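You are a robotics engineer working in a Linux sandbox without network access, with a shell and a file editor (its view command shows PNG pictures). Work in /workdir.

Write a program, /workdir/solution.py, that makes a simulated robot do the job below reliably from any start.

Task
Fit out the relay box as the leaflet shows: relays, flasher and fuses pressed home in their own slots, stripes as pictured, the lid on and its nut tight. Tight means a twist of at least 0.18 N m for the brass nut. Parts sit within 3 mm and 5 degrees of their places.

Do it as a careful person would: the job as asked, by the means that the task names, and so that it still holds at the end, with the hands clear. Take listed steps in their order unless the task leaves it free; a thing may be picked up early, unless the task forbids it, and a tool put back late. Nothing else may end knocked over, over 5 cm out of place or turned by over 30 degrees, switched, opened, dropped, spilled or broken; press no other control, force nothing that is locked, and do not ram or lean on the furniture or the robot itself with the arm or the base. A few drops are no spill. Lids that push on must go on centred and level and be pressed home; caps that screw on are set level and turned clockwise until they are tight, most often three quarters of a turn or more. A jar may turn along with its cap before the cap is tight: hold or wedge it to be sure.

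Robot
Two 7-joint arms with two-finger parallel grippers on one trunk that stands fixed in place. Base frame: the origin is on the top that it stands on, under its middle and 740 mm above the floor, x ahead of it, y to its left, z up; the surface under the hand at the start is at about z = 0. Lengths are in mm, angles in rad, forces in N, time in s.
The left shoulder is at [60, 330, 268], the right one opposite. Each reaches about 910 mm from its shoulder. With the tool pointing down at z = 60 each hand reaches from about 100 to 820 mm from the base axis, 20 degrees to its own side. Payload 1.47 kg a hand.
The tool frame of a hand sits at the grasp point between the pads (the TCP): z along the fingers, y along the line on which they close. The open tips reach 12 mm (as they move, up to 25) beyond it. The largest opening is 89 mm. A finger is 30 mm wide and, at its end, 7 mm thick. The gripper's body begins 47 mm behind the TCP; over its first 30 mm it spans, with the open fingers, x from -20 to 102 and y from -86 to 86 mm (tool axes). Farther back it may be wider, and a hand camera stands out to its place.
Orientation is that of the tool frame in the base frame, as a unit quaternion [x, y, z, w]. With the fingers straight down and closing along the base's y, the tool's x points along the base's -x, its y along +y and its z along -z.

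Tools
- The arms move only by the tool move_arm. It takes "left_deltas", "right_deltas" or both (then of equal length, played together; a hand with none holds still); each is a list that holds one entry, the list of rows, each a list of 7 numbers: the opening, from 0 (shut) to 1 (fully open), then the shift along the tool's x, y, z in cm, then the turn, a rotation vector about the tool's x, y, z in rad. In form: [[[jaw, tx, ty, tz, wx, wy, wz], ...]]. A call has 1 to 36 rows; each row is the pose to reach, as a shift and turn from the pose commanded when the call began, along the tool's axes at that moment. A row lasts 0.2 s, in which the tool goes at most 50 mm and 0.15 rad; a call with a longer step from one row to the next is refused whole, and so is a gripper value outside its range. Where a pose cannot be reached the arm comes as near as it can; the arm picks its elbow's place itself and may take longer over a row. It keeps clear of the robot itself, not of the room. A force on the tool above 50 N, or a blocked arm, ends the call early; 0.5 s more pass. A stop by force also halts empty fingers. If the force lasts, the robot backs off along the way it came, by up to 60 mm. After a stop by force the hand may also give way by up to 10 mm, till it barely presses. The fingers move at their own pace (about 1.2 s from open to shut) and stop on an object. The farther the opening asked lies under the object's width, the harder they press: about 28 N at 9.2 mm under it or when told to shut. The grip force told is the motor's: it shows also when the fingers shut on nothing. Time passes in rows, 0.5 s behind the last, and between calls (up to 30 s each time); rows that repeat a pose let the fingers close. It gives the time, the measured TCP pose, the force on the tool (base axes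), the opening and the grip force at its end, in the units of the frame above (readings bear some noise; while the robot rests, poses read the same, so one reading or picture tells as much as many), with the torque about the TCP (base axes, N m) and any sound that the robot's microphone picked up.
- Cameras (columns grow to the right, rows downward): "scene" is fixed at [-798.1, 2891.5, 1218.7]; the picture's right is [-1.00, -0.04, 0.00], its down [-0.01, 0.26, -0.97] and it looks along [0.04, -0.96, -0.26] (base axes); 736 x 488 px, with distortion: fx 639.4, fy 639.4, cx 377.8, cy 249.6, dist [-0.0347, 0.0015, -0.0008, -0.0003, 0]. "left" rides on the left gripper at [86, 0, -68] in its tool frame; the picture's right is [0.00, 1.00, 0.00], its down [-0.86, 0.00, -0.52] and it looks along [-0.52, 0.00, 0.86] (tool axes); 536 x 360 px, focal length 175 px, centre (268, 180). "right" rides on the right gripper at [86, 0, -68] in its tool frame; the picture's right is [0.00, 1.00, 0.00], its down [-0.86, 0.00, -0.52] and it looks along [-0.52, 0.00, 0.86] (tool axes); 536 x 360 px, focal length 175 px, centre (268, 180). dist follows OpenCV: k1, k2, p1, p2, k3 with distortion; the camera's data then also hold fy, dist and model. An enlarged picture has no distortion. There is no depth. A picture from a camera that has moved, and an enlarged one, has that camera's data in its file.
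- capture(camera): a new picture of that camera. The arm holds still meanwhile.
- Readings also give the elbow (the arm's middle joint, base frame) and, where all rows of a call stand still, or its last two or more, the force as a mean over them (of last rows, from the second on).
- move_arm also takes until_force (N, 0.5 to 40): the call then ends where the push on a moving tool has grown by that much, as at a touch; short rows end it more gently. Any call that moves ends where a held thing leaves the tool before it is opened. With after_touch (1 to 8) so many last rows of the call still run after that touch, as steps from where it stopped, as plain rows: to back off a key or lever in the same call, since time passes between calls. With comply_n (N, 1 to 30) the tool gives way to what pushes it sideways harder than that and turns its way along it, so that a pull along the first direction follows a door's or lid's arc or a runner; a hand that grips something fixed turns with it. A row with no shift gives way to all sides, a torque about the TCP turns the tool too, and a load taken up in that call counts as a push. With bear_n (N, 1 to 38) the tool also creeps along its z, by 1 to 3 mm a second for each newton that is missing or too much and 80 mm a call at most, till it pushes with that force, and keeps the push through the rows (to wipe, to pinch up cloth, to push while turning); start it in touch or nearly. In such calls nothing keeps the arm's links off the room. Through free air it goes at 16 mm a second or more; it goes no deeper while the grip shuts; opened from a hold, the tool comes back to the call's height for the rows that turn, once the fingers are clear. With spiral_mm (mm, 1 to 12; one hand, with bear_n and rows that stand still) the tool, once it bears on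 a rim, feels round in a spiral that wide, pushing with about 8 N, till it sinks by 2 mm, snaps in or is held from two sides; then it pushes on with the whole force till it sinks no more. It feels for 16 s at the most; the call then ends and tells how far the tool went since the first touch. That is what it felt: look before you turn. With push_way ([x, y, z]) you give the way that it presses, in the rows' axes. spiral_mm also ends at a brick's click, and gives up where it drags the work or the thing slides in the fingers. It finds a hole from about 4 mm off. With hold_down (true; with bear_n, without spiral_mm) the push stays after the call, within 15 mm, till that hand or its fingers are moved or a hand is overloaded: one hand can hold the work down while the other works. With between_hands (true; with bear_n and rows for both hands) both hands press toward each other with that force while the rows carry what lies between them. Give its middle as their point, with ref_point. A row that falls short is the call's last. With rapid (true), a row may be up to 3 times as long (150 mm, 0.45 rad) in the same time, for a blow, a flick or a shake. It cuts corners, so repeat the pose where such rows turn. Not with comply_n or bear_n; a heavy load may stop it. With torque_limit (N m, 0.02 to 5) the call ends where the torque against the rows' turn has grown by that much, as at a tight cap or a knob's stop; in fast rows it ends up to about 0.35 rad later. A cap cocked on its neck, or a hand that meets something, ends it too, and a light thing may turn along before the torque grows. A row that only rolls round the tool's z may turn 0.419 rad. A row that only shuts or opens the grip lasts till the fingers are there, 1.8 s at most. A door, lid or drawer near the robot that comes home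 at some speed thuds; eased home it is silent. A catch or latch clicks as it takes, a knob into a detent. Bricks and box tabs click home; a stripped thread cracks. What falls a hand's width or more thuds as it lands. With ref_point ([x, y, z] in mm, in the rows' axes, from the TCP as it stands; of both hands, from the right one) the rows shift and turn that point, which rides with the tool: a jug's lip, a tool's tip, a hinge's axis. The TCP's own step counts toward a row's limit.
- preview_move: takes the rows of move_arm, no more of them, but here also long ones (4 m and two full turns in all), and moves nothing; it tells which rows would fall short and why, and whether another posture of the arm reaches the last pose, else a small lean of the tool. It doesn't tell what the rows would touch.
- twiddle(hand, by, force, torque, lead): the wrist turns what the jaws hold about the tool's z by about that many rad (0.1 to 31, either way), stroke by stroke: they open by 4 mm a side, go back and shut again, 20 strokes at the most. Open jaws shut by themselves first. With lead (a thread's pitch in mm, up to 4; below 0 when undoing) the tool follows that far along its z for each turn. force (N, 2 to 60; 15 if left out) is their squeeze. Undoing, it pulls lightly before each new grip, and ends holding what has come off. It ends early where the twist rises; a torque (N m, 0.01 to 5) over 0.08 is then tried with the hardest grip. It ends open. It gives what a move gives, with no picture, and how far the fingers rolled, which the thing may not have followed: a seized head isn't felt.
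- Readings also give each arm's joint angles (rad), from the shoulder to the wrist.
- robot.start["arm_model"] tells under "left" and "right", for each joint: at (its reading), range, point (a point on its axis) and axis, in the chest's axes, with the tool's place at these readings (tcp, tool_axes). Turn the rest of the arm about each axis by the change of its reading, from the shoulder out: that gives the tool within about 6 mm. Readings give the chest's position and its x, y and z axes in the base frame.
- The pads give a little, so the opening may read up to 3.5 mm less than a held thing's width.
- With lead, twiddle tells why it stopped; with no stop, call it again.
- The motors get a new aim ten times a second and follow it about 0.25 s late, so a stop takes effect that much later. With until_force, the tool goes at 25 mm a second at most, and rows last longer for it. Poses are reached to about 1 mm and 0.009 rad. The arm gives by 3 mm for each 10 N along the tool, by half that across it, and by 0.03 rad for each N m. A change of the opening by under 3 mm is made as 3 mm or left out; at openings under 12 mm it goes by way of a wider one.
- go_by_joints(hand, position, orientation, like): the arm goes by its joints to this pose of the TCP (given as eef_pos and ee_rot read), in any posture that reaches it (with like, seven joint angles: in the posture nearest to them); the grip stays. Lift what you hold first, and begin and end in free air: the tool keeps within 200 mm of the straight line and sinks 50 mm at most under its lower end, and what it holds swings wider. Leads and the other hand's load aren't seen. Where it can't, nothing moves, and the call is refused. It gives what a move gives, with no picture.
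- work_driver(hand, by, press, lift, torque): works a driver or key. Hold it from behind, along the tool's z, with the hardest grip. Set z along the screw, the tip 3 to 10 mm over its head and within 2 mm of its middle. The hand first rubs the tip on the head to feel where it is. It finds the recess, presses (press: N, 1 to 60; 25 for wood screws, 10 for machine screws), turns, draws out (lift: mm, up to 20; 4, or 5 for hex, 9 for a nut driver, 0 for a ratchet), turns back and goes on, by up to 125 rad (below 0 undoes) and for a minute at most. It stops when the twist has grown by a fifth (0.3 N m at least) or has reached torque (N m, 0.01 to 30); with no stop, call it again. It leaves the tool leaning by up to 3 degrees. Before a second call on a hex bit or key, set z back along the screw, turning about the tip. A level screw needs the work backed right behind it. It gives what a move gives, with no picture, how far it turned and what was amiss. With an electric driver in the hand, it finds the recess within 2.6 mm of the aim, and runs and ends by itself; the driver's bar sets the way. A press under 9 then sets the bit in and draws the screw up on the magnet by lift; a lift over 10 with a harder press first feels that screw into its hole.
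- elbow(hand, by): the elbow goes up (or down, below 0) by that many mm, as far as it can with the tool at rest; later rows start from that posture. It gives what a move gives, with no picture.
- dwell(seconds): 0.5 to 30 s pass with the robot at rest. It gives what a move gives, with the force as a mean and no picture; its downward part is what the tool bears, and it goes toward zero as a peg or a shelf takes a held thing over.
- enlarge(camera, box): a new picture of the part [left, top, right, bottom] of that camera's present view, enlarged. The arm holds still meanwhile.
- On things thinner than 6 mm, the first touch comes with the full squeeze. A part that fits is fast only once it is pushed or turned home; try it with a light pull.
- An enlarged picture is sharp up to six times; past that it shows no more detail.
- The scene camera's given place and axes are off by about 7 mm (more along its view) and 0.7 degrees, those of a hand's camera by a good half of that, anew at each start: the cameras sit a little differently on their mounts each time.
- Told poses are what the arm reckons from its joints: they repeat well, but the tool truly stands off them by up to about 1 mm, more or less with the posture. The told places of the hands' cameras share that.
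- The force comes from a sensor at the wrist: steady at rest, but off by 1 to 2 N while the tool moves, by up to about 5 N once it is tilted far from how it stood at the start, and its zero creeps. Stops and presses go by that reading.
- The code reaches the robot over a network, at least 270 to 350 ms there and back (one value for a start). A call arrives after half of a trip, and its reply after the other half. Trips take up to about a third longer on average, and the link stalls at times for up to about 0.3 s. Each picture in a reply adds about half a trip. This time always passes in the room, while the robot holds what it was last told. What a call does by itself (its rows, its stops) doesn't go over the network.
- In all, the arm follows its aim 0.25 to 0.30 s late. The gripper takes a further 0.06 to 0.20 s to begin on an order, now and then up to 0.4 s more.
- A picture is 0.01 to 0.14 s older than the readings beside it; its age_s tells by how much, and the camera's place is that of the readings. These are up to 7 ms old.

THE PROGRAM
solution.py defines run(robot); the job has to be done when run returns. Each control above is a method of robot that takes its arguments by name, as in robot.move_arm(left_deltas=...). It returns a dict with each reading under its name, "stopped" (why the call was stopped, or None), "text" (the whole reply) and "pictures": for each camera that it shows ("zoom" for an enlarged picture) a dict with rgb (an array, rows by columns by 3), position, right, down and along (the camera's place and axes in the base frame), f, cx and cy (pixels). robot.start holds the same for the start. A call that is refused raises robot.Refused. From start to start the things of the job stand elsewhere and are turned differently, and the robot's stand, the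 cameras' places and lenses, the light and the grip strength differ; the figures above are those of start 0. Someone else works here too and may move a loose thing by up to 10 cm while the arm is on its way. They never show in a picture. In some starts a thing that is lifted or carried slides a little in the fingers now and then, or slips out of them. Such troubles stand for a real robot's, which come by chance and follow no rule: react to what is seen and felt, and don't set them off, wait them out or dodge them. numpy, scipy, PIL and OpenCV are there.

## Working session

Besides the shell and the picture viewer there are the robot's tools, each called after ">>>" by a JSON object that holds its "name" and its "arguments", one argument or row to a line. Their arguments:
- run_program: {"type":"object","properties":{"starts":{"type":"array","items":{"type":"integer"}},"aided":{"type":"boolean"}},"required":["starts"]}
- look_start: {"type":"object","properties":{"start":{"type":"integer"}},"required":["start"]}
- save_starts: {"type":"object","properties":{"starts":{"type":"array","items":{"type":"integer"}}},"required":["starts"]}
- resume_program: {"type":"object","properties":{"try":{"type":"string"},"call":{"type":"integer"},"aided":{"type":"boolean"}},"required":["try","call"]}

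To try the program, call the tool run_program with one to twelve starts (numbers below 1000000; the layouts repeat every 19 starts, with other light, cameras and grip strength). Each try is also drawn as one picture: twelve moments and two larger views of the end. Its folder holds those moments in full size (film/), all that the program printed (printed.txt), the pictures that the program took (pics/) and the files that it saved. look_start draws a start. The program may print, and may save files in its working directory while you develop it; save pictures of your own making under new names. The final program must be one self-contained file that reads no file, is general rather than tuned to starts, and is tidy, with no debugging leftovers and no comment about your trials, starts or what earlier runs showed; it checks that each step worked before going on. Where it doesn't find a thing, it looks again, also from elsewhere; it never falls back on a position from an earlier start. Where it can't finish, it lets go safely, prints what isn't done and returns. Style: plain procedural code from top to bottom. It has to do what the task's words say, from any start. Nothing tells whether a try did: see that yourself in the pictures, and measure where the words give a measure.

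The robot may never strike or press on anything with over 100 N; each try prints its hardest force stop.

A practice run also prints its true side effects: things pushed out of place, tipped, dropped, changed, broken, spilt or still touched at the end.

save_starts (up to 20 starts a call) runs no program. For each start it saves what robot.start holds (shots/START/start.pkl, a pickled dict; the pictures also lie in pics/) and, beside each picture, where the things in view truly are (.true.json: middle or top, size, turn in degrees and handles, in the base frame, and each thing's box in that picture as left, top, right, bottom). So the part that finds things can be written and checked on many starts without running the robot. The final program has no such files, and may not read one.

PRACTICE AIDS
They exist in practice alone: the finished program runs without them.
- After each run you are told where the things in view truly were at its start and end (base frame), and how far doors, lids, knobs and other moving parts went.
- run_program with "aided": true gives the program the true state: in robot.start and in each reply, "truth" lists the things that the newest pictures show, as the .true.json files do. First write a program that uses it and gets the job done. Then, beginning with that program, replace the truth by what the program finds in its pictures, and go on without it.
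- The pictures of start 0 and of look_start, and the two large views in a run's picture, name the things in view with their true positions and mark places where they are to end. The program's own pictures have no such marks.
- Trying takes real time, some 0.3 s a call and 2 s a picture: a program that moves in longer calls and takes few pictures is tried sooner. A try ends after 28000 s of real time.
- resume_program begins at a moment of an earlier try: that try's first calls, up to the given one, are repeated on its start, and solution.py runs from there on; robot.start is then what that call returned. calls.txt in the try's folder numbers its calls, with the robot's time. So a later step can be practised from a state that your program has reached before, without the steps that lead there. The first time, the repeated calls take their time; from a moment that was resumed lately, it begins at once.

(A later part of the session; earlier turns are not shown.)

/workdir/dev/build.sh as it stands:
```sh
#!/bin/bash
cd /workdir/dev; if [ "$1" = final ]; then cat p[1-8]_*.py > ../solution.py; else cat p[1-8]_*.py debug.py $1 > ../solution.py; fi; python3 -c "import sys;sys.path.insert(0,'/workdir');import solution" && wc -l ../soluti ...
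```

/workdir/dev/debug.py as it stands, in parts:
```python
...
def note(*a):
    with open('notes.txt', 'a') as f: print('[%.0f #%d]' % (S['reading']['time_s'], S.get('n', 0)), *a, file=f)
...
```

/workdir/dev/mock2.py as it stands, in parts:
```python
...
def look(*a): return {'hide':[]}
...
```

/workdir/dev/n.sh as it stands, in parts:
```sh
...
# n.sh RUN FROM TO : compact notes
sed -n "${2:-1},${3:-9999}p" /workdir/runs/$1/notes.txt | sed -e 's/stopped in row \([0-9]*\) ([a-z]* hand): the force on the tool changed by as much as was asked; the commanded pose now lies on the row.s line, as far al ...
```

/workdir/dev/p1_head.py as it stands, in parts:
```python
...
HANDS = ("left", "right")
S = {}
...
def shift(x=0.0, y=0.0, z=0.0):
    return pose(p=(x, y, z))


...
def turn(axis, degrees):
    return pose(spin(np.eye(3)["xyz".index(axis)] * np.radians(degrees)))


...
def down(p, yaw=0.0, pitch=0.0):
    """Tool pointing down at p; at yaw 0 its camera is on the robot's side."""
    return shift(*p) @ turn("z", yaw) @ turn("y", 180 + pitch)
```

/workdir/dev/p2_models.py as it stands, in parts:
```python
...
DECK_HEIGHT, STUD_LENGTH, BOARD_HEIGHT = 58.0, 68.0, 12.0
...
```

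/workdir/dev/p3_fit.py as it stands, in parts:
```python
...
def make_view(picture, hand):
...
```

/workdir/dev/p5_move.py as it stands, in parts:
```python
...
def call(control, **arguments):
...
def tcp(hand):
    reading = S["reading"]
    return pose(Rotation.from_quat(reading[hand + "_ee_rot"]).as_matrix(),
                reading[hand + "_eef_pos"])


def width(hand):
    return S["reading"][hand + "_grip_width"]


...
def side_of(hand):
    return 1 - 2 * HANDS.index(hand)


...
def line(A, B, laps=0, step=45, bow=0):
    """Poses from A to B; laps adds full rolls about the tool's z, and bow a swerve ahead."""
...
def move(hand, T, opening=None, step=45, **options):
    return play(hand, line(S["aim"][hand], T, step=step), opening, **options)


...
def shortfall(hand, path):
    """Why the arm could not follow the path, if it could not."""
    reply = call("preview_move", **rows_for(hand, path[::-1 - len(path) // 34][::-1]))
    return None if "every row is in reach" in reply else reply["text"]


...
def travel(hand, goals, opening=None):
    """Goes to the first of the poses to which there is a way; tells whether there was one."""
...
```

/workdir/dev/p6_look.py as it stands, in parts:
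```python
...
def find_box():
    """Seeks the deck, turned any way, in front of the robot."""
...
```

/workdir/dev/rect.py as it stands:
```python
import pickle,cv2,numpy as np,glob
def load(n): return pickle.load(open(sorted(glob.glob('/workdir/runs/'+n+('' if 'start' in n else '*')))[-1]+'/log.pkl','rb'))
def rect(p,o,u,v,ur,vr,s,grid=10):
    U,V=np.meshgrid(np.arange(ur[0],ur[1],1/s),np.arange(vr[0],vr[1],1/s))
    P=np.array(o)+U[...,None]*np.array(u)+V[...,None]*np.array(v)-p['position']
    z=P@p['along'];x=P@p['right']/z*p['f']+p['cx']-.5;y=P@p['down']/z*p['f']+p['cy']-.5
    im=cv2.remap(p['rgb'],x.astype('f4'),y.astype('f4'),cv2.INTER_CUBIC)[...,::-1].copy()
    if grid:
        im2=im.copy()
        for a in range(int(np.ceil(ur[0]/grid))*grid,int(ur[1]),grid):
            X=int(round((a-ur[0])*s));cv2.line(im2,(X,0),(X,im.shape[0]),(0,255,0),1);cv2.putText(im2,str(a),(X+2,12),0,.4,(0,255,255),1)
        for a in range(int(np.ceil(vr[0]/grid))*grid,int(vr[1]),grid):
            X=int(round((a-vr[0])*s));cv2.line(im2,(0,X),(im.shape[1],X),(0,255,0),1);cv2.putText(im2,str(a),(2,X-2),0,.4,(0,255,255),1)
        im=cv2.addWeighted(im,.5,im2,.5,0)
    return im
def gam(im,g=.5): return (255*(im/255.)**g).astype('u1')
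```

```bash
cd /workdir && cat dev/p8_work.py dev/debug.py dev/off.py dev/ed.py
```

```text
# ---------------------------------------------------------------- handling parts

def lower(hand, distance, **options):
    return move(hand, shift(z=-distance) @ S["aim"][hand], **options)


def reach_in(hand, T):
    """Goes gently to T; tells whether nothing was in the way."""
    if move(hand, T, step=5, until_force=6):
        return True
    short = norm((tcp(hand) - T)[:3, 3])
    advance(hand, -0.7)
    return short < 2.5


def grip_part(hand, across):
    return -4.5 < set_jaws(hand, 0) - across < 3


def let_go(hand, gap):
    held, S["held"][hand] = S["held"][hand], None
    set_jaws(hand, min(FULL_OPENING, held["width"] + 2 * gap))


def held_pose(hand):
    return tcp(hand) @ inv(S["held"][hand]["grip"])


def deck_in(view, hand):
    """The box as one view has it, past what the hand holds."""
    view = dict(view, hide=view["hide"] + placed(held_pose(hand), S["held"][hand]["shape"]["solid"]))
    known = S["boxes"][view["hand"]]
    box, score = refine([view], DECK, known, (2, 2, 0.7, 0.1, 0.1, 0.4))
    return box if score > 0.3 else known


def measure_grip(hand, box):
    """Looks with both cameras how the part sits in the fingers, where it may have slid or swung.

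    The other hand's view is tied to this hand's by the deck, which this one sees at box.
    """
    held, tool, T = S["held"][hand], tcp(hand), held_pose(hand)
    shape, centre = held["shape"], middle(held["shape"], T)
    views = [look(hand, centre, 22 + max(shape["half"])),
             look(other(hand), (2 * centre + box[:3, 3]) / 3, 100)]
    views[1]["told"] = box @ inv(deck_in(views[1], hand)) @ views[1]["told"]
    least = sum(outline(view, shape, T)[4].sum() for view in views)
    offsets = grid(span(10, 1), [0], span(12, 1)) @ tool[:3, :3].T
    swung = [slid(views, shape, about(centre, pose(spin(tool[:3, 1] * angle))) @ T, offsets)
             for angle in np.radians(span(40, 5))]
    fits = [refine(views, shape, guess, (3, 0.7, 3, 1, 5, 1), tool, least)
            for guess in best(swung, 3)]
    T, score = refine(views, shape, T, (2, 0.5, 1.5, 0.5, 1, 0.5), tool, least)
    T, score = max([(T, score + 0.07)] + fits, key=lambda fit: fit[1])
    if score * min(1, 0.6 + paint_share(views, held["kind"], T)) < 0.4:
        raise Trouble("the %s does not sit properly in the fingers" % held["kind"])
    held["grip"] = inv(T) @ tool
    return views[0]


def pick_up(part, seat):
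    """Picks a measured part up in the best way that is open; gives the plan that it took."""
    for plan in pick_plans(part, seat):
        hand, opening = plan["hand"], plan["width"] + 2 * plan["gap"]
        tool = part["T"] @ plan["grip"]
        park(other(hand))
        path = plan["cost"] < 14 and route(hand, tool @ shift(z=-55), opening,
                                           then=[tool, shift(z=max(45, 145 - tool[2, 3])) @ tool])
        if path:
            break
    else:
        raise Trouble("there is no way to get at the %s" % part["kind"])
    follow(hand, path, opening)
    shape, spread = part["shape"], (2, 2, 0.2, 0.2, 0.2, 2)
    view = look(hand, place_of(part), 25 + max(shape["half"]))
    T, score = refine([view], shape, part["T"], spread)
    if score < 0.35 or norm(middle(shape, T) - place_of(part)) > 4:
        S["missed"].append(tool)
        raise Trouble("the %s is not where it was" % part["kind"])
    part["T"] = refine(part["views"] + [view, view], shape, T, spread)[0]
    if not (reach_in(hand, part["T"] @ plan["grip"]) and grip_part(hand, plan["width"])):
        S["missed"].append(tool)
        set_jaws(hand, opening)
        raise Trouble("the fingers missed the %s" % part["kind"])
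    forget(part)
    S["held"][hand] = dict(part, grip=inv(part["T"]) @ tcp(hand), width=plan["width"])
    if not (lower(hand, -20, step=7) and lower(hand, -25)):
        raise Trouble("the %s is caught on something" % part["kind"])
    return plan


def set_down(hand):
    """Leaves the held part on a free spot of the board, away from where it has lain before."""
    held = S["held"][hand]
    shape, grip = held["shape"], held["grip"]
    blocks, around = hand_blocks(hand), obstacles()[2:] + PEDESTALS
    spots = apply(S["box"], grid(np.arange(-140, 71, 30), span(330, 30),
                                 [BOARD_HEIGHT - DECK_HEIGHT]))
    spots = spots[norm(np.abs(spots[:, :2]) - PEDESTALS[0][0][:2, 3], axis=1) > 220]
    as_held = pose((down((0, 0, 0)) @ inv(grip))[:3, :3])
    S["used"].append(held["T"][:3, 3])
    ways = []
    for rest in [*shape["layings"], as_held]:
        T = laid(shape, grip, rest)
        floor = clearance(gripper(held["width"])[:-4], [T @ grip], [TABLE])[0]
        if lean(T @ grip) < 58 and floor > -2.5 or rest is as_held:
            tools = [shift(*spot) @ turn("z", yaw) @ T @ grip
                     for spot in spots for yaw in range(0, 360, 60)]
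            rooms = clearance(blocks, tools, around).clip(max=30)
            ways += [(5 * (rest is as_held) + lean(tool) / 60 - room / 10 + effort(hand, tool)
                      + (norm((S["used"] - tool[:3, 3])[:, :2], axis=1) < 60).sum()
                      + norm((tool - tcp(hand))[:2, 3]) / 400, tool)
                     for tool, room in zip(tools, rooms) if room > 8]
    for _, tool in sorted(ways, key=lambda way: way[0])[:90:3]:
        path = route(hand, shift(z=45) @ tool, then=[tool])
        if path:
            follow(hand, path)
            lower(hand, 55, step=5, until_force=4)
            if (tcp(hand) - tool)[2, 3] < 14:
                lower(hand, -0.7)
                leave(held, held_pose(hand))
                let_go(hand, 4)
                advance(hand, -50)
                return
            lower(hand, -30)
    raise Trouble("there is no room to set the %s down" % held["kind"])


def hand_over(giver, seat):
    """Passes the held part to the other hand, which takes it so that it can be fitted."""
    taker, held = other(giver), S["held"][giver]
    shape, ways = held["shape"], []
    for cost, hold, across in holds(shape):
        room = clearance(gripper(held["width"]), [held["grip"]], placed(hold, gripper(across + 15)))
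        cost += tightness(room[0]) + seatings(taker, shape, hold, across, seat)[0][0]
        ways += [(cost + more + effort(giver, T @ held["grip"]) + effort(taker, T @ hold),
                  T, hold, across) for more, T in meetings(giver, held["grip"], hold)]
    for cost, T, hold, across in sorted(ways, key=lambda way: way[0])[:12]:
        if cost < 9 and travel(giver, [T @ held["grip"]]):
            first, T = measure_grip(giver, S["boxes"][giver]), held_pose(giver)
            room = clearance(gripper(held["width"]), [held["grip"]],
                             placed(hold, gripper(across + 15)))
            path = room[0] > -0.5 and route(taker, T @ hold @ shift(z=-85), across + 15)
            if path:
                follow(taker, path, across + 15)
                break
    else:
        raise Trouble("the hands cannot pass the %s" % held["kind"])
    advance(taker, 50)
    second = look(taker, middle(shape, T), 22 + max(shape["half"]))
    T = refine([first, second, second], shape, T, (1.5, 1.5, 1.5, 1, 1, 1))[0]
    if not (reach_in(taker, T @ hold) and grip_part(taker, across)):
        set_jaws(taker, across + 15)
        advance(taker, -85)
        raise Trouble("the %s hand missed the %s" % (taker, held["kind"]))
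    S["held"][taker] = dict(held, grip=inv(T) @ tcp(taker), width=across)
    let_go(giver, 8)
    advance(giver, -85)
    park(giver)
    return taker


def fetch(kind, seat):
    """Gets a part of this kind into a hand, held ready for its seat; gives that hand."""
    for _ in range(5):
        part = find(kind)
        chosen = easiest(part, seat)
        plan = pick_up(chosen, seat)
        if chosen is part and plan["then"] == "fit":
            return plan["hand"]
        if chosen is part and plan["then"] == "pass":
            return hand_over(plan["hand"], seat)
        set_down(plan["hand"])
    raise Trouble("the %s cannot be taken the right way up" % kind)


# ---------------------------------------------------------------- fitting parts

def hover(hand, seat, height):
    """Lines the held part up at a height over its seat, by sight; gives the seat's pose."""
    held = S["held"][hand]
    shape, high = held["shape"], height + held["shape"]["pins"] + 14
    park(other(hand))
    for _, seat in seatings(hand, shape, held["grip"], held["width"], seat)[:4]:
        T = S["boxes"][hand] @ seat
        path = route(hand, shift(z=high) @ T @ held["grip"], then=[T @ held["grip"]])
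        if path:
            break
    else:
        raise Trouble("the %s hand cannot reach the seat" % hand)
    follow(hand, path)
    for _ in range(5):
        box = deck_in(look(hand, T[:3, 3] * (1, 1, 0) + (0, 0, DECK_HEIGHT), 65), hand)
        measure_grip(hand, box)
        T = box @ seat
        goal = shift(z=height) @ T @ held["grip"]
        if lean(goal) > 30 or clearance(gripper(held["width"]), [T @ held["grip"]], obstacles()) < 0:
            raise Trouble("the %s is held too badly to be fitted" % held["kind"])
        if norm((goal - tcp(hand))[:3, 3]) < 1.5:
            break
        over = line(S["aim"][hand], shift(z=max(0, (tcp(hand) - goal)[2, 3])) @ goal, step=5)
        if not play(hand, over + line(over[-1], goal, step=5), until_force=8):
            raise Trouble("the %s met something over its seat" % held["kind"])
    return T


def press(hand, limit):
    """Pushes straight down, giving way sideways, until a snap or until the force is at the limit.

    Gives the tool's pose under that push, and eases off.
    """
    tare, snaps = force(hand), S["snaps"]
    lower(hand, 35, step=3, until_force=5)
    aim = S["aim"][hand]
    for _ in range(20):
        load = force(hand) - tare
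        if load[2] > limit - 1.5 or S["snaps"] > snaps:
            break
        aim = shift(*np.clip(0.25 * load[:2], -1.5, 1.5),
                    -np.clip((limit - load[2]) / 3, 0.8, 4)) @ aim
        if not play(hand, [aim]):
            break
        S["aim"][hand] = aim
    pressed = tcp(hand)
    play(hand, [pressed])
    return pressed


def insert(hand, seat, entry, push):
    """Puts the held part into or onto its seat, which it first meets entry mm above home."""
    held = S["held"][hand]
    for _ in range(3):
        T = hover(hand, seat, entry + 7)
        move(hand, shift(z=entry + 3) @ T @ held["grip"])
        for feeling in (False, True):
            if feeling:
                play(hand, [S["aim"][hand]] * 3, bear_n=min(push, 12), spiral_mm=3)
            snaps = S["snaps"]
            if (inv(T) @ press(hand, min(push, 12)) @ inv(held["grip"]))[2, 3] < entry - 2.8:
                if push > 12 and S["snaps"] == snaps:
                    press(hand, push)
                let_go(hand, 2.5)
                S["fitted"].append(dict(held, T=S["box"] @ seat, hand=hand))
                return T
        lower(hand, -15)
    raise Trouble("the %s does not go in" % held["kind"])


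def feel_top(hand, shape, T, push, spots=((0, 0),)):
    """Presses on a part's top with shut fingers; gives how high it stands above the pose T."""
    yaw = min(shape["holds"], key=lambda yaw: abs(wrapped(
        heading(T @ down((0, 0, 0), yaw)) - heading(tcp(hand)))))
    heights = []
    for spot in spots:
        tool = T @ shift(*spot) @ hold_at(shape, yaw, 0, 0)
        lower(hand, (tcp(hand) - tool)[2, 3] - 24)
        move(hand, shift(z=24) @ tool)
        set_jaws(hand, 0)
        lower(hand, 10)
        heights.append((press(hand, push) - tool)[2, 3])
    lower(hand, -30)
    return max(heights)


def fit_plug(kind, seat):
    hand = fetch(kind, seat)
    shape, snaps = KINDS[kind][0], S["snaps"]
    T = insert(hand, seat, shape["pins"], 32)
    for push in (44, 47, 48.5):
        if -3 < feel_top(hand, shape, T, 14 if S["snaps"] > snaps else push) < 2:
            return
        snaps = S["snaps"]
    leave(S["fitted"].pop(), T)
    raise Trouble("the %s is not home" % kind)


def fit_lid(kind, seat):
    hand = fetch(kind, seat)
    T = insert(hand, seat, STUD_LENGTH - seat[2, 3], 25)
    for push in (30, 44, 48):
        if -3 < feel_top(hand, LID, T, push, ((0, 25), (0, -25))) < 2:
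            return
    leave(S["fitted"].pop(), T)
    raise Trouble("the lid is not home")


def fit_nut(kind, seat):
    hand = fetch(kind, seat)
    T = insert(hand, seat, STUD_LENGTH - seat[2, 3], 8)
    for _ in range(8):
        set_jaws(hand, 36)
        move(hand, shift(*T[:3, 3]) @ hold_at(NUT, heading(tcp(hand)) + 180, 8.5, 27), step=10)
        reply = call("twiddle", hand=hand, by=20, force=20, torque=NUT_TORQUE, lead=1)
        S["aim"][hand], S["opening"][hand] = tcp(hand), width(hand)
        if "torque asked for" in (reply["stopped"] or ""):
            if feel_top(hand, NUT, T, 6) < 2:
                return
            break
    leave(S["fitted"].pop(), T)
    raise Trouble("the nut is not tight")


def recover():
    """Draws both hands back and empties them."""
    for hand in sorted(HANDS, key=lambda hand: bool(S["held"][hand])):
        if S["held"][hand]:
            lower(hand, -35, step=10)
            set_down(hand)
        elif tcp(hand)[2, 3] < 200:
            advance(hand, -50)


def persist(step, kind, seat):
    """Carries a step out, starting it afresh when something goes wrong."""
    S["missed"], S["used"] = [], []
    for attempt in range(8):
        try:
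            if attempt:
                recover()
            return step(kind, seat)
        except Trouble as trouble:
            print("%s: %s" % (kind, trouble))
    raise Trouble("the %s could not be fitted" % kind)


def run(robot):
    steps = [(fit_plug, kind, seat) for kind, seat in PLUGS]
    steps += [(fit_lid, "lid", LID_SEAT), (fit_nut, "nut", NUT_SEAT)]
    try:
        begin(robot)
        while steps:
            persist(*steps[0])
            steps.pop(0)
    except Trouble as trouble:
        print("Stopped, as %s. Not done: %s." % (trouble, ", ".join(step[1] for step in steps)))
    try:
        if S["boxes"]:
            recover()
            for hand in HANDS:
                park(hand)
    except Trouble as trouble:
        print("The hands are not clear, as %s." % trouble)
    if not steps:
        print("The relay box is fitted out.")


# ======== development hooks
import pickle, time, traceback
np.set_printoptions(precision=2, suppress=True, linewidth=200)
LOG = []
def note(*a):
    with open('notes.txt', 'a') as f: print('[%.0f #%d]' % (S['reading']['time_s'], S.get('n', 0)), *a, file=f)
def brief(T):
    return '%s %s' % (np.round(T[:3, 3], 1), np.round(Rotation.from_matrix(T[:3, :3]).as_rotvec(degrees=True), 1))
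def toolstr(T):
    return '%s l%.0f c%.0f' % (np.round(T[:3, 3], 1), lean(T), np.degrees(np.arctan2(-T[1, 0], -T[0, 0])))
def slim(part):
    return part and {k: v for k, v in part.items() if k not in ('views', 'shape')}
def state():
    d = {k: S.get(k) for k in ('mount_error', 'white', 'box', 'boxes', 'leaflet', 'hints', 'missed', 'aim', 'opening')}
    d.update(loose=[slim(p) for p in S['loose']], fitted=[slim(p) for p in S['fitted']], held={h: slim(p) for h, p in S['held'].items()},
             reading={k: v for k, v in S['reading'].items() if k not in ('pictures', 'truth', 'arm_model')})
    return pickle.dumps(d)
_call = call
def call(control, **a):
    S['n'] = S.get('n', 0) + 1
    r = _call(control, **a)
    if r.get('truth'): S['truth_now'] = r['truth']
    extra = [l for l in r['text'].split('\n') if l and not l.startswith(('left_', 'right_', 'chest', 'time_s', 'left joints', 'right joints', 'head pan'))]
    opts = {k: v for k, v in a.items() if not k.endswith('deltas')}
    hand = a.get('hand') or a.get('camera') or ('left' if 'left_deltas' in a else 'right')
    if control in ('enlarge', 'capture'):
        p = dict(r['pictures']['zoom' if control == 'enlarge' else hand])
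        p.update(name=[f.name for f in traceback.extract_stack() if f.name[0] != '<'][-3], hand=hand, tcp={h: tcp(h) for h in HANDS}, width={h: width(h) for h in HANDS}, truth=r.get('truth'), n=S['n'], state=state())
        LOG.append(p); note('pic', len(LOG) - 1, hand[0], p['name'])
    elif control == 'preview_move':
        if 'every row is in reach' not in r:
            row = a[hand + '_deltas'][0]; note('preview', hand[0], len(row), toolstr(S['aim'][hand] @ small(np.r_[np.array(row[-1][1:4]) * 10, row[-1][4:]])), *extra)
    else:
        note(control if control != 'move_arm' else 'mv%d' % len(a[hand + '_deltas'][0]), hand[0], toolstr(tcp(hand)), 'F', r[hand + '_force'], 'w', width(hand), 'j7 %.1f' % r[hand + '_joint angles'][6], opts or '', *extra)
    return r
def hook(name, before=None, after=None):
    inner = globals()[name]
    def wrapper(*a, **k):
        t = time.process_time(); kept = before(*a, **k) if before else None
        try: r = inner(*a, **k)
        except Trouble as e:
            if not getattr(e, 'noted', 0): e.noted = 1; note('*TROUBLE in', name, e)
            raise
        if after: after(r, kept, time.process_time() - t, *a, **k)
        return r
    wrapper.__code__ = wrapper.__code__.replace(co_name='<hook>')
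    globals()[name] = wrapper
def partstr(p): return '%s %s z%s m%.2f' % (p['kind'], np.round(place_of(p)), np.round(p['T'][:3, 2], 2), p['merit'])
hook('persist', lambda step, kind, seat: note('*STEP', kind, seat[:3, 3]))
hook('locate', None, lambda r, k, t, *a: note('locate', partstr(r), '%.1fs' % t))
hook('examine', None, lambda r, k, t, kind, p: note('*examine', kind, np.round(p), '->', r and partstr(r), '%.1fs' % t))
hook('survey', None, lambda r, k, t, h, st, kinds: note('*survey', h, st, '%.1fs' % t, '\n    ' + '\n    '.join(partstr(p) for p in S['loose'] if p['kind'] in kinds), '\n    hints', [(k, *np.round(p).astype(int).tolist()) for k, p in S['hints'] if k in kinds]))
hook('calibrate', None, lambda r, k, t, h, *a: note('*calibrate', h, brief(r), brief(S['mount_error'][h])))
hook('find_leaflet', None, lambda r, *a: note('*leaflet', brief(r[0]), r[1]))
hook('find_box', None, lambda r, *a: note('*box', brief(r)))
hook('pick_up', None, lambda r, k, t, part, seat: note('*picked', part['kind'], r['hand'][0], r['then'], 'cost %.1f w%.0f gap%.1f' % (r['cost'], r['width'], r['gap']), toolstr(part['T'] @ r['grip'])))
def truemid(h):
    c = middle(S['held'][h]['shape'], held_pose(h)); T = held_pose(h); c = apply(T, (0, 0, (S['held'][h]['shape']['height'] - S['held'][h]['shape']['pins']) / 2))
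    return [np.round(tcp(h)[:3, :3].T @ (t['centre'] - c), 1) for t in S.get('truth_now', []) if norm(t['centre'] - c) < 16][:1]
hook('press', None, lambda r, k, t, h, lim: S['held'][h] and note('pressed', lim, 'height %.1f' % ((r @ inv(S['held'][h]['grip']))[2, 3] - 58)))
hook('measure_grip', lambda h, b: S['held'][h]['grip'].copy(), lambda r, G, t, h, b: note('grip', 'err', *truemid(h), 'mid', apply(inv(S['held'][h]['grip']), middle(S['held'][h]['shape'], np.eye(4))) - apply(inv(G), middle(S['held'][h]['shape'], np.eye(4))), 'rot', np.degrees(rotvec(inv(S['held'][h]['grip']) @ G)), 'score', np.round(S.get('scores', [])[-4:], 2)))
hook('refine', None, lambda r, *a, **k: S.setdefault('scores', []).append(r[1]))
hook('hover', None, lambda r, k, t, h, seat, height: note('hover', brief(inv(S['boxes'][h] @ seat) @ r), 'deck %.2f' % S['scores'][-1]))
hook('feel_top', None, lambda r, *a: note('*top %.1f' % r, 'snaps', S['snaps']))
hook('insert', None, lambda r, *a: note('*inserted', 'snaps', S['snaps']))
for _n in ('travel', 'fit_plug', 'fit_lid', 'fit_nut', 'recover', 'hand_over', 'set_down', 'park'): hook(_n)
_run = run
def run(robot):
    try:
        _run(robot)
    except Exception:
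        note('*CRASH', traceback.format_exc()); print(traceback.format_exc()[-500:])
    finally:
        note('*END'); pickle.dump(LOG, open('log.pkl', 'wb'))
import sys,pickle,time,glob;sys.path.insert(0,'/workdir/dev')
from rect import load,rect,gam
for f in sorted(glob.glob('/workdir/dev/p[0-9]_*.py')): exec(open(f).read())
np.set_printoptions(precision=2, suppress=True, linewidth=170)
def brief(T): return '%s %s' % (np.round(T[:3, 3], 1), np.round(Rotation.from_matrix(T[:3, :3]).as_rotvec(degrees=True), 1))
def draw(view,shape,T,sc=1.5,col=(0,255,0),g=1):
    im=cv2.resize(gam(view['rgb'],g)[...,::-1],None,fx=sc,fy=sc,interpolation=cv2.INTER_CUBIC).copy()
    for sh,TT in (zip(shape,T) if isinstance(shape,list) else [(shape,T)]):
        for u in outline(view,sh,TT)[1]: cv2.circle(im,tuple(np.rint(((u+.5)*sc-.5)*8).astype(int)),8,col,-1,cv2.LINE_AA,3)
    return im
def crop(view,shape,T,half=28,size=400,g=.7,dots=True):
    M=inv(camera(view));c=apply(T,(0,0,(shape['height']-shape['pins']*(shape is not LID))/2));u=project(view,M,c);sc=size/2/(half*view['f']/apply(M,c)[2])
    A=np.array([[sc,0,size/2-sc*u[0]],[0,sc,size/2-sc*u[1]]])
    im=cv2.warpAffine(gam(view['rgb'],g)[...,::-1].copy(),A,(size,size),flags=cv2.INTER_CUBIC)
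    if dots:
        for p in outline(view,shape,T)[1]: cv2.circle(im,tuple(np.rint((A@[*p,1])*8).astype(int)),8,(0,255,0),-1,cv2.LINE_AA,3)
    return im
def sheet(ims,cols=3):
    ims=list(ims)
    while len(ims)%cols: ims.append(ims[0]*0)
    cv2.imwrite('/workdir/v/a.png',np.vstack([np.hstack(ims[i:i+cols]) for i in range(0,len(ims),cols)]))
def views_of(run):
    L=load(run)
    V=[dict(make_view(p,p['hand']),name=p['name'],truth=p['truth'],tcp=p['tcp'],width=p['width'],state=p.get('state')) for p in L]
    for v in V: v['hide']=[b for h in HANDS for b in placed(v['tcp'][h],gripper(v['width'][h])[:-4])]
    return V
def restore(v): S.update(pickle.loads(v['state']))
def setup(run,quiet=False):
    S['mount_error']={h:np.eye(4) for h in HANDS};S['white']={}
    V=views_of(run)
    c=[t for p in V for t in p['truth'] if t['name']=='relay box'][0]['centre']
    for h in HANDS:
        t=time.time()
        B=calibrate(h,[v for v in V if v['hand']==h and v['name'][:4] in ('deck','surv')],shift(c[0],c[1],58))
        X=S['mount_error'][h]
        if not quiet: print(run,h,X[:3,3],np.degrees(rotvec(X)),'box',B[:3,3]-[c[0],c[1],58],round(heading(B),2),round(time.time()-t,1))
    return V,B
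def restore(v):
    S.update(pickle.loads(v['state']))
    for p in S['loose']+S['fitted']+[h for h in S['held'].values() if h]: p['shape']=KINDS[p['kind']][0]; p['views']=[]
    S.setdefault('arms',pickle.load(open('/workdir/shots/0/start.pkl','rb'))['arm_model'])
def views(run):
    V=views_of(run)
    for v in V:
        restore(v)
        if v['hand'] in S['boxes']: v['hide']+=fixtures()
        for p in S['fitted']: v['hide']+=placed(p['T'],p['shape']['solid'])
    return V
def partstr(p): return '%s %s z%s m%.2f' % (p['kind'], np.round(place_of(p)), np.round(p['T'][:3, 2], 2), p['merit'])
def sub(f,a,b,n=1):
    s=open('/workdir/dev/'+f).read(); assert s.count(a)==n,(f,a,s.count(a))
    open('/workdir/dev/'+f,'w').write(s.replace(a,b))
def between(f,a,b,new):
    s=open('/workdir/dev/'+f).read(); i=s.index(a); j=s.index(b,i) if b else len(s)
    open('/workdir/dev/'+f,'w').write(s[:i]+new+s[j:])
```

```bash
cd /workdir && ls runs | tail -20 && for s in 21 24 25; do echo == $s; cut -c1-330 runs/011_start$s/notes.txt | sed -e 's/  */ /g' | head -30; done
```

```text
008_start16
008_start3
009_start0
009_start9
010_start0
010_start1
010_start13
010_start9
011_start21
011_start22
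011_start24
011_start25
011_start26
011_start27
011_start28
011_start29
011_start30
011_start31
011_start34
011_start36
== 21
[3 #1] mv6 l [380. 270.7 379.8] l15 c25 F [-0.3, 0.0, 0.0] w 89.0 j7 3.1 
[6 #2] mv7 r [ 380.9 -269.5 380.3] l15 c-25 F [0.0, 0.4, 0.2] w 89.0 j7 -2.6 
[6 #3] pic 0 l find_box
[6 #3] *box [344. 48. 58.] [0. 0. 0.]
[6 #4] pic 1 l begin
[6 #5] pic 2 r begin
[14 #7] mv17 l [330.3 499.7 400.2] l25 c-90 F [-0.3, -0.4, 0.0] w 89.0 j7 0.8 
[17 #9] mv9 r [364.6 46.9 207.8] l0 c-0 F [-0.2, 0.0, 0.1] w 89.0 j7 -2.2 
[17 #10] pic 3 r calibrate_camera
[21 #12] mv10 r [344.5 7.6 248.5] l0 c-80 F [0.2, 0.5, 0.0] w 89.0 j7 -0.9 
[21 #13] pic 4 r calibrate_camera
[26 #15] mv11 r [294.2 47.5 227.9] l10 c-160 F [0.1, 0.1, 0.0] w 89.0 j7 0.7 
[26 #16] pic 5 r calibrate_camera
[31 #18] mv17 r [ 384. -121.5 368.2] l15 c-45 F [0.1, 0.8, 0.2] w 89.0 j7 -1.9 
[31 #19] pic 6 r calibrate_camera
[31 #19] *calibrate right [346.8 50.6 58. ] [ 0. 0. -0.1] [ 1.5 -2.4 5.1] [0.2 0.3 0.2]
[31 #20] preview r 29 [ 330. -500. 400.] l25 c90 right hand would fall short: row 24, 25, 26, 27, 28, 29 (row 24: the arm would meet the robot's body; short by 2.0 mm and 0.908 rad; another posture of the arm reaches the last pose)
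[31 #21] preview r 29 [ 330. -500. 400.] l25 c90 right hand would fall short: row 24, 25, 26, 27, 28, 29 (row 24: the arm would meet the robot's body; short by 2.0 mm and 0.908 rad; another posture of the arm reaches the last pose)
[31 #22] preview r 29 [ 330. -500. 400.] l25 c90 right hand would fall short: row 24, 25, 26, 27, 28, 29 (row 24: the arm would meet the robot's body; short by 2.0 mm and 0.908 rad; another posture of the arm reaches the last pose)
[31 #23] preview r 29 [ 330. -500. 400.] l25 c90 right hand would fall short: row 24, 25, 26, 27, 28, 29 (row 24: the arm would meet the robot's body; short by 3.0 mm and 1.134 rad; another posture of the arm reaches the last pose)
[31 #24] preview r 26 [ 330. -540. 370.] l25 c115 right hand would fall short: row 24, 25, 26 (row 24: the arm would meet the robot's body; short by 3.0 mm and 1.239 rad; another posture of the arm reaches the last pose)
[31 #25] preview r 26 [ 330. -540. 370.] l25 c115 right hand would fall short: row 24, 25, 26 (row 24: the arm would meet the robot's body; short by 3.0 mm and 1.239 rad; another posture of the arm reaches the last pose)
[31 #26] preview r 26 [ 330. -540. 370.] l25 c115 right hand would fall short: row 24, 25, 26 (row 24: the arm would meet the robot's body; short by 3.0 mm and 1.239 rad; another posture of the arm reaches the last pose)
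[31 #27] preview r 26 [ 330. -540. 370.] l25 c115 right hand would fall short: row 24, 25, 26 (row 24: the arm would meet the robot's body; short by 4.0 mm and 1.326 rad; another posture of the arm reaches the last pose)
[31 #28] preview r 33 [ 330. -520. 330.] l25 c65 right hand would fall short: row 25, 26, 27, 28, 29, 30, 31, 32, 33 (row 25: the arm would meet the robot's body; short by 2.0 mm and 0.925 rad; another posture of the arm reaches the last pose)
[31 #29] preview r 33 [ 330. -520. 330.] l25 c65 right hand would fall short: row 25, 26, 27, 28, 29, 30, 31, 32, 33 (row 25: the arm would meet the robot's body; short by 2.0 mm and 0.925 rad; another posture of the arm reaches the last pose)
[31 #30] preview r 33 [ 330. -520. 330.] l25 c65 right hand would fall short: row 25, 26, 27, 28, 29, 30, 31, 32, 33 (row 25: the arm would meet the robot's body; short by 2.0 mm and 0.925 rad; another posture of the arm reaches the last pose)
[31 #31] preview r 33 [ 330. -520. 330.] l25 c65 right hand would fall short: row 25, 26, 27, 28, 29, 30, 31, 32, 33 (row 25: the arm would meet the robot's body; short by 3.0 mm and 1.187 rad; another posture of the arm reaches the last pose)
[31 #31] *TROUBLE in park the right hand has no way out
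[31 #32] preview r 29 [ 330. -500. 400.] l25 c90 right hand would fall short: row 24, 25, 26, 27, 28, 29 (row 24: the arm would meet the robot's body; short by 2.0 mm and 0.908 rad; another posture of the arm reaches the last pose)
== 24
[2 #1] mv5 l [380.1 269.8 380. ] l15 c25 F [-0.4, 0.6, -0.1] w 88.7 j7 -2.2 
[4 #2] mv5 r [ 380. -270. 379.5] l15 c-25 F [0.3, 0.0, 0.2] w 88.7 j7 -2.4 
[4 #3] pic 0 l find_box
[4 #3] *box [294. -10. 58.] [0. 0. 0.]
[4 #4] pic 1 l begin
[4 #5] pic 2 r begin
[4 #6] preview l 32 [330. 500. 400.] l25 c-90 left hand would fall short: row 24, 25, 26, 27, 28, 29, 30, 31, 32 (row 24: the arm would meet the robot's body; short by 2.0 mm and 1.431 rad; another posture of the arm reaches the last pose)
[4 #7] preview l 32 [330. 500. 400.] l25 c-90 left hand would fall short: row 24, 25, 26, 27, 28, 29, 30, 31, 32 (row 24: the arm would meet the robot's body; short by 2.0 mm and 1.431 rad; another posture of the arm reaches the last pose)
[4 #8] preview l 32 [330. 500. 400.] l25 c-90 left hand would fall short: row 24, 25, 26, 27, 28, 29, 30, 31, 32 (row 24: the arm would meet the robot's body; short by 2.0 mm and 1.431 rad; another posture of the arm reaches the last pose)
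[4 #9] preview l 32 [330. 500. 400.] l25 c-90 left hand would fall short: row 24, 25, 26, 27, 28, 29, 30, 31, 32 (row 24: the arm would meet the robot's body; short by 3.0 mm and 1.693 rad; another posture of the arm reaches the last pose)
[4 #10] preview l 29 [330. 540. 370.] l25 c-115 left hand would fall short: row 24, 25, 26, 27, 28, 29 (row 24: the arm would meet the robot's body; short by 3.0 mm and 1.658 rad; another posture of the arm reaches the last pose)
[4 #11] preview l 29 [330. 540. 370.] l25 c-115 left hand would fall short: row 24, 25, 26, 27, 28, 29 (row 24: the arm would meet the robot's body; short by 3.0 mm and 1.658 rad; another posture of the arm reaches the last pose)
[4 #12] preview l 29 [330. 540. 370.] l25 c-115 left hand would fall short: row 24, 25, 26, 27, 28, 29 (row 24: the arm would meet the robot's body; short by 3.0 mm and 1.658 rad; another posture of the arm reaches the last pose)
[4 #13] preview l 29 [330. 540. 370.] l25 c-115 left hand would fall short: row 24, 25, 26, 27, 28, 29 (row 24: the arm would meet the robot's body; short by 4.0 mm and 1.833 rad; another posture of the arm reaches the last pose)
[4 #14] preview l 18 [330. 520. 330.] l25 c-65 left hand would fall short: row 13, 14, 15, 16, 17, 18 (row 13: the arm would meet the robot's body; short by 3.0 mm and 1.326 rad; another posture of the arm reaches the last pose)
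[4 #15] preview l 18 [330. 520. 330.] l25 c-65 left hand would fall short: row 13, 14, 15, 16, 17, 18 (row 13: the arm would meet the robot's body; short by 3.0 mm and 1.326 rad; another posture of the arm reaches the last pose)
[4 #16] preview l 18 [330. 520. 330.] l25 c-65 left hand would fall short: row 13, 14, 15, 16, 17, 18 (row 13: the arm would meet the robot's body; short by 3.0 mm and 1.326 rad; another posture of the arm reaches the last pose)
[4 #17] preview l 18 [330. 520. 330.] l25 c-65 left hand would fall short: row 13, 14, 15, 16, 17, 18 (row 13: the arm would meet the robot's body; short by 5.0 mm and 1.553 rad; another posture of the arm reaches the last pose)
[4 #17] *TROUBLE in park the left hand has no way out
[4 #17] *END
== 25
[2 #1] mv5 l [380. 270. 380.3] l15 c25 F [-0.4, -0.2, -0.5] w 88.8 j7 -2.4 
[4 #2] mv5 r [ 379.7 -270.2 380.3] l15 c-25 F [0.3, -0.3, 0.0] w 88.8 j7 -2.4 
[4 #3] pic 0 l find_box
[4 #3] *box [292. -56. 58.] [0. 0. 0.]
[4 #4] pic 1 l begin
[4 #5] pic 2 r begin
[4 #6] preview l 32 [330. 500. 400.] l25 c-90 left hand would fall short: row 24, 25, 26, 27, 28, 29, 30, 31, 32 (row 24: the arm would meet the robot's body; short by 2.0 mm and 1.431 rad; another posture of the arm reaches the last pose)
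[4 #7] preview l 32 [330. 500. 400.] l25 c-90 left hand would fall short: row 24, 25, 26, 27, 28, 29, 30, 31, 32 (row 24: the arm would meet the robot's body; short by 2.0 mm and 1.431 rad; another posture of the arm reaches the last pose)
[4 #8] preview l 32 [330. 500. 400.] l25 c-90 left hand would fall short: row 24, 25, 26, 27, 28, 29, 30, 31, 32 (row 24: the arm would meet the robot's body; short by 2.0 mm and 1.431 rad; another posture of the arm reaches the last pose)
[4 #9] preview l 32 [330. 500. 400.] l25 c-90 left hand would fall short: row 24, 25, 26, 27, 28, 29, 30, 31, 32 (row 24: the arm would meet the robot's body; short by 3.0 mm and 1.693 rad; another posture of the arm reaches the last pose)
[4 #10] preview l 29 [330. 540. 370.] l25 c-115 left hand would fall short: row 24, 25, 26, 27, 28, 29 (row 24: the arm would meet the robot's body; short by 3.0 mm and 1.658 rad; another posture of the arm reaches the last pose)
[4 #11] preview l 29 [330. 540. 370.] l25 c-115 left hand would fall short: row 24, 25, 26, 27, 28, 29 (row 24: the arm would meet the robot's body; short by 3.0 mm and 1.658 rad; another posture of the arm reaches the last pose)
[4 #12] preview l 29 [330. 540. 370.] l25 c-115 left hand would fall short: row 24, 25, 26, 27, 28, 29 (row 24: the arm would meet the robot's body; short by 3.0 mm and 1.658 rad; another posture of the arm reaches the last pose)
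[4 #13] preview l 29 [330. 540. 370.] l25 c-115 left hand would fall short: row 24, 25, 26, 27, 28, 29 (row 24: the arm would meet the robot's body; short by 4.0 mm and 1.833 rad; another posture of the arm reaches the last pose)
[4 #14] preview l 18 [330. 520. 330.] l25 c-65 left hand would fall short: row 13, 14, 15, 16, 17, 18 (row 13: the arm would meet the robot's body; short by 3.0 mm and 1.326 rad; another posture of the arm reaches the last pose)
[4 #15] preview l 18 [330. 520. 330.] l25 c-65 left hand would fall short: row 13, 14, 15, 16, 17, 18 (row 13: the arm would meet the robot's body; short by 3.0 mm and 1.326 rad; another posture of the arm reaches the last pose)
[4 #16] preview l 18 [330. 520. 330.] l25 c-65 left hand would fall short: row 13, 14, 15, 16, 17, 18 (row 13: the arm would meet the robot's body; short by 3.0 mm and 1.326 rad; another posture of the arm reaches the last pose)
[4 #17] preview l 18 [330. 520. 330.] l25 c-65 left hand would fall short: row 13, 14, 15, 16, 17, 18 (row 13: the arm would meet the robot's body; short by 5.0 mm and 1.553 rad; another posture of the arm reaches the last pose)
[4 #17] *TROUBLE in park the left hand has no way out
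[4 #17] *END
```

```bash
cd /workdir && cat > dev/x1.py <<'EOF'

def _run(robot):
    S.update(robot=robot, reading=robot.start, arms=robot.start["arm_model"], aim={}, opening={},
             lens={}, white={}, boxes={}, mount_error={}, held={}, loose=[], hints=[], fitted=[],
             missed=[], used=[], snaps=0)
    for hand in HANDS:
        lens = make_view(robot.start["pictures"][hand], hand)
        S["lens"][hand] = dict(lens, mount=inv(tcp(hand)) @ lens["told"])
        S["aim"][hand], S["opening"][hand] = tcp(hand), width(hand)
        S["mount_error"][hand], S["held"][hand] = np.eye(4), None
    for hand in HANDS:
        move(hand, down((380, 270 * side_of(hand), 380), 25 * side_of(hand), 15))
    S["box"] = find_box()
    S["leaflet"] = S["box"] @ shift(110, 0, -DECK_HEIGHT)
    for hand in HANDS:
        s = side_of(hand)
        note('*go', travel(hand, [down((320, s * 520, 300), s * 225)], 15), S['reading'][hand + '_joint angles'], S['reading'][hand + '_elbow'])
    for hand in HANDS:
        s = side_of(hand)
        call('capture', camera=hand)
        look(hand, S['box'][:3, 3] + (0, 0, 25), 100)
        for x, y, z in ((320, 520, 340), (320, 520, 380), (320, 520, 420), (320, 520, 460), (320, 570, 340), (380, 520, 380), (260, 520, 340)):
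            T = down((x, s * y, z), s * 225)
            A = S['aim'][hand]
            path = line(A, T) + line(T, T @ turn('z', 120)) + line(T @ turn('z', 120), T) + line(T, T @ turn('z', -120))
            note('*try', hand, x, y, z, str(shortfall(hand, path))[:200])
    for hand in HANDS:
        s = side_of(hand)
        note('*go', travel(hand, [down((320, s * 520, 340), s * 220)], 15), S['reading'][hand + '_joint angles'], S['reading'][hand + '_elbow'])
        call('capture', camera=hand)
        look(hand, S['box'][:3, 3] + (0, 0, 25), 100)
EOF
dev/build.sh x1.py
```

```text
1777 ../solution.py
```

>>> {"name": "run_program", "arguments": {
  "starts": [24],
  "aided": true
}}

```text
start 24: the program ran to its end; ended at 23 s after 41 calls; force stops 0; side effects: none; picture: runs/012_start24/film.png
truly, at the start (base frame, mm): clear lid middle [307.0, -263.0, 43.0], turned -90.0 degrees; blade fuse middle [406.0, 350.0, 10.0], turned 0.0 degrees; blade fuse middle [355.0, 351.0, 17.0], turned -53.0 degrees; blade fuse middle [239.0, 223.0, 17.0], turned -117.0 degrees; blade fuse middle [269.0, 312.0, 17.0], turned 50.0 degrees; blade fuse middle [188.0, 111.0, 17.0], turned -58.0 degrees; blade fuse middle [193.0, 64.0, 17.0], turned 133.0 degrees; lamp relay middle [312.0, 325.0, 38.0], turned -90.0 degrees; lamp relay middle [312.0, 157.0, 38.0], turned 0.0 degrees; horn relay middle [312.0, 269.0, 38.0], turned -180.0 degrees; flasher can middle [312.0, 213.0, 41.0], turned -90.0 degrees; brass nut middle [154.0, -126.0, 20.0], turned -117.0 degrees; wiring leaflet middle [525.0, -39.0, 133.0], turned -91.0 degrees; relay box middle [297.0, 0.0, 69.0], turned -90.0 degrees; wiring board middle [262.0, 0.0, 15.0], turned -90.0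 degrees; ignition coil box middle [252.0, 475.0, 28.0], turned -84.0 degrees
truly, at the end (base frame, mm): clear lid middle [307.0, -263.0, 43.0], turned -90.0 degrees; blade fuse middle [406.0, 350.0, 10.0], turned 0.0 degrees; blade fuse middle [355.0, 351.0, 17.0], turned -53.0 degrees; blade fuse middle [239.0, 223.0, 17.0], turned -117.0 degrees; blade fuse middle [269.0, 312.0, 17.0], turned 50.0 degrees; blade fuse middle [188.0, 111.0, 17.0], turned -58.0 degrees; blade fuse middle [193.0, 64.0, 17.0], turned 133.0 degrees; lamp relay middle [312.0, 325.0, 38.0], turned -90.0 degrees; lamp relay middle [312.0, 157.0, 38.0], turned 0.0 degrees; horn relay middle [312.0, 269.0, 38.0], turned -180.0 degrees; flasher can middle [312.0, 213.0, 41.0], turned -90.0 degrees; brass nut middle [154.0, -126.0, 20.0], turned -117.0 degrees; wiring leaflet middle [525.0, -39.0, 133.0], turned -91.0 degrees; red tape gun middle [265.0, -475.0, 29.0], turned 0.0 degrees; ignition coil box middle [252.0, 475.0, 28.0], turned -84.0 degrees; relay box middle [297.0, 0.0, 69.0], turned -90.0 degrees
```

```bash
cd /workdir && grep '\*' runs/012_start24/notes.txt | sed -e 's/  */ /g' | cut -c1-260; cat dev/sheet.py; python3 dev/sheet.py 012_start24 1,2,3,4,5,6,7,8 4 0.8
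```

```text
[4 #3] *box [294. -10. 58.] [0. 0. 0.]
[4 #7] *go False [1.299, -0.581, -0.857, 1.89, -0.213, 1.801, -2.175] [63.1, 468.0, 531.9]
[4 #11] *go False [0.712, -0.365, -0.494, 1.899, -0.002, 1.766, -2.442] [29.8, -389.0, 558.1]
[4 #14] *try left 320 520 340 left hand would fall short: row 8, 9, 10, 11, 12, 13, 26, 27, 28, 29, 30, 31, 32 (row 8: the arm would meet the robot's body; short by 19.0 mm and 0.209 rad; another posture of the arm reaches the las
[4 #15] *try left 320 520 380 left hand would fall short: row 8, 9, 10, 11, 12, 13, 26, 27, 28, 29, 30, 31, 32 (row 8: the arm would meet the robot's body; short by 19.0 mm and 0.209 rad; another posture of the arm reaches the las
[4 #16] *try left 320 520 420 left hand would fall short: row 8, 9, 10, 11, 12, 13, 26, 27, 28, 29, 30, 31, 32 (row 8: the arm would meet the robot's body; short by 21.0 mm and 0.209 rad; another posture of the arm reaches the las
[4 #17] *try left 320 520 460 left hand would fall short: row 8, 9, 10, 11, 12, 13, 26, 27, 28, 29, 30, 31, 32 (row 8: the arm would meet the robot's body; short by 24.0 mm and 0.244 rad; another posture of the arm reaches the las
[4 #18] *try left 320 570 340 left hand would fall short: row 7, 8, 9, 10, 11, 12, 13, 26, 27, 28, 29, 30, 31, 32, 33 (row 7: the arm would meet the robot's body; short by 5.0 mm and 0.052 rad; another posture of the arm reaches t
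[4 #19] *try left 380 520 380 left hand would fall short: row 7, 8, 9, 10, 11, 12, 13, 26, 27, 28, 29, 30, 31, 32, 33 (row 7: the arm would meet the robot's body; short by 4.0 mm and 0.052 rad; another posture of the arm reaches t
[4 #20] *try left 260 520 340 left hand would fall short: row 9, 10, 11, 12, 13, 14, 15, 16, 17, 18, 19, 20, 21, 22, 23, 24, 25, 26, 27, 28, 29, 30, 31, 32, 33, 34 (row 9: the arm would meet the robot's body; short by 17.0 mm and 
[4 #23] *try right 320 520 340 right hand would fall short: row 8, 9, 10, 11, 12, 13, 14, 15, 16, 17, 22, 23, 24, 25, 26, 27, 28 (row 8: the arm would meet the robot's body; short by 19.0 mm and 0.209 rad; another posture of the ar
[4 #24] *try right 320 520 380 right hand would fall short: row 8, 9, 10, 11, 12, 13, 14, 15, 16, 17, 22, 23, 24, 25, 26, 27, 28 (row 8: the arm would meet the robot's body; short by 20.0 mm and 0.209 rad; another posture of the ar
[4 #25] *try right 320 520 420 right hand would fall short: row 8, 9, 10, 11, 12, 13, 14, 15, 16, 17, 21, 22, 23, 24, 25, 26, 27, 28 (row 8: the arm would meet the robot's body; short by 21.0 mm and 0.209 rad; another posture of th
[4 #26] *try right 320 520 460 right hand would fall short: row 8, 9, 10, 11, 12, 13, 14, 15, 16, 17, 21, 22, 23, 24, 25, 26, 27, 28 (row 8: the arm would meet the robot's body; short by 24.0 mm and 0.244 rad; another posture of th
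[4 #27] *try right 320 570 340 right hand would fall short: row 7, 8, 9, 10, 11, 12, 13, 14, 15, 16, 17, 18, 21, 22, 23, 24, 25, 26, 27, 28 (row 7: the arm would meet the robot's body; short by 5.0 mm and 0.052 rad; another posture
[4 #28] *try right 380 520 380 right hand would fall short: row 7, 8, 9, 10, 11, 12, 13, 14, 15, 16, 17, 18, 21, 22, 23, 24, 25, 26, 27, 28 (row 7: the arm would meet the robot's body; short by 4.0 mm and 0.052 rad; another posture
[4 #29] *try right 260 520 340 right hand would fall short: row 9, 10, 11, 12, 13, 14, 15, 16, 17, 18, 19, 20, 21, 22, 23, 24, 25, 26, 27, 28, 29, 30, 31, 32, 33, 34 (row 9: the arm would meet the robot's body; short by 16.0 mm and
[4 #33] *go False [1.299, -0.581, -0.857, 1.89, -0.213, 1.801, -2.175] [63.1, 468.0, 531.9]
[4 #39] *go False [0.712, -0.365, -0.494, 1.899, -0.002, 1.766, -2.442] [29.8, -389.0, 558.1]
[4 #41] *END
import sys,pickle,cv2,numpy as np,glob
d=sorted(glob.glob('/workdir/runs/'+sys.argv[1]+('' if 'start' in sys.argv[1] else '*')))[-1]
L=pickle.load(open(d+'/log.pkl','rb'))
sel=sys.argv[2] if len(sys.argv)>2 else ':'
idx=eval('list(range(len(L)))['+sel+']') if ':' in sel else [int(x) for x in sel.split(',')]
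cols=int(sys.argv[3]) if len(sys.argv)>3 else 3
sc=float(sys.argv[4]) if len(sys.argv)>4 else 1
ims=[]
for i in idx:
    im=cv2.resize(L[i]['rgb'][...,::-1],(int(536*sc),int(360*sc)),interpolation=cv2.INTER_CUBIC if sc>1 else cv2.INTER_AREA).copy()
    cv2.putText(im,f"{i} {L[i]['name']}",(4,14),0,.5,(0,255,255),1);ims.append(im)
while len(ims)%cols: ims.append(ims[0]*0)
cv2.imwrite('/workdir/v/a.png',np.vstack([np.hstack(ims[i:i+cols]) for i in range(0,len(ims),cols)]))
print(len(L))
9
```

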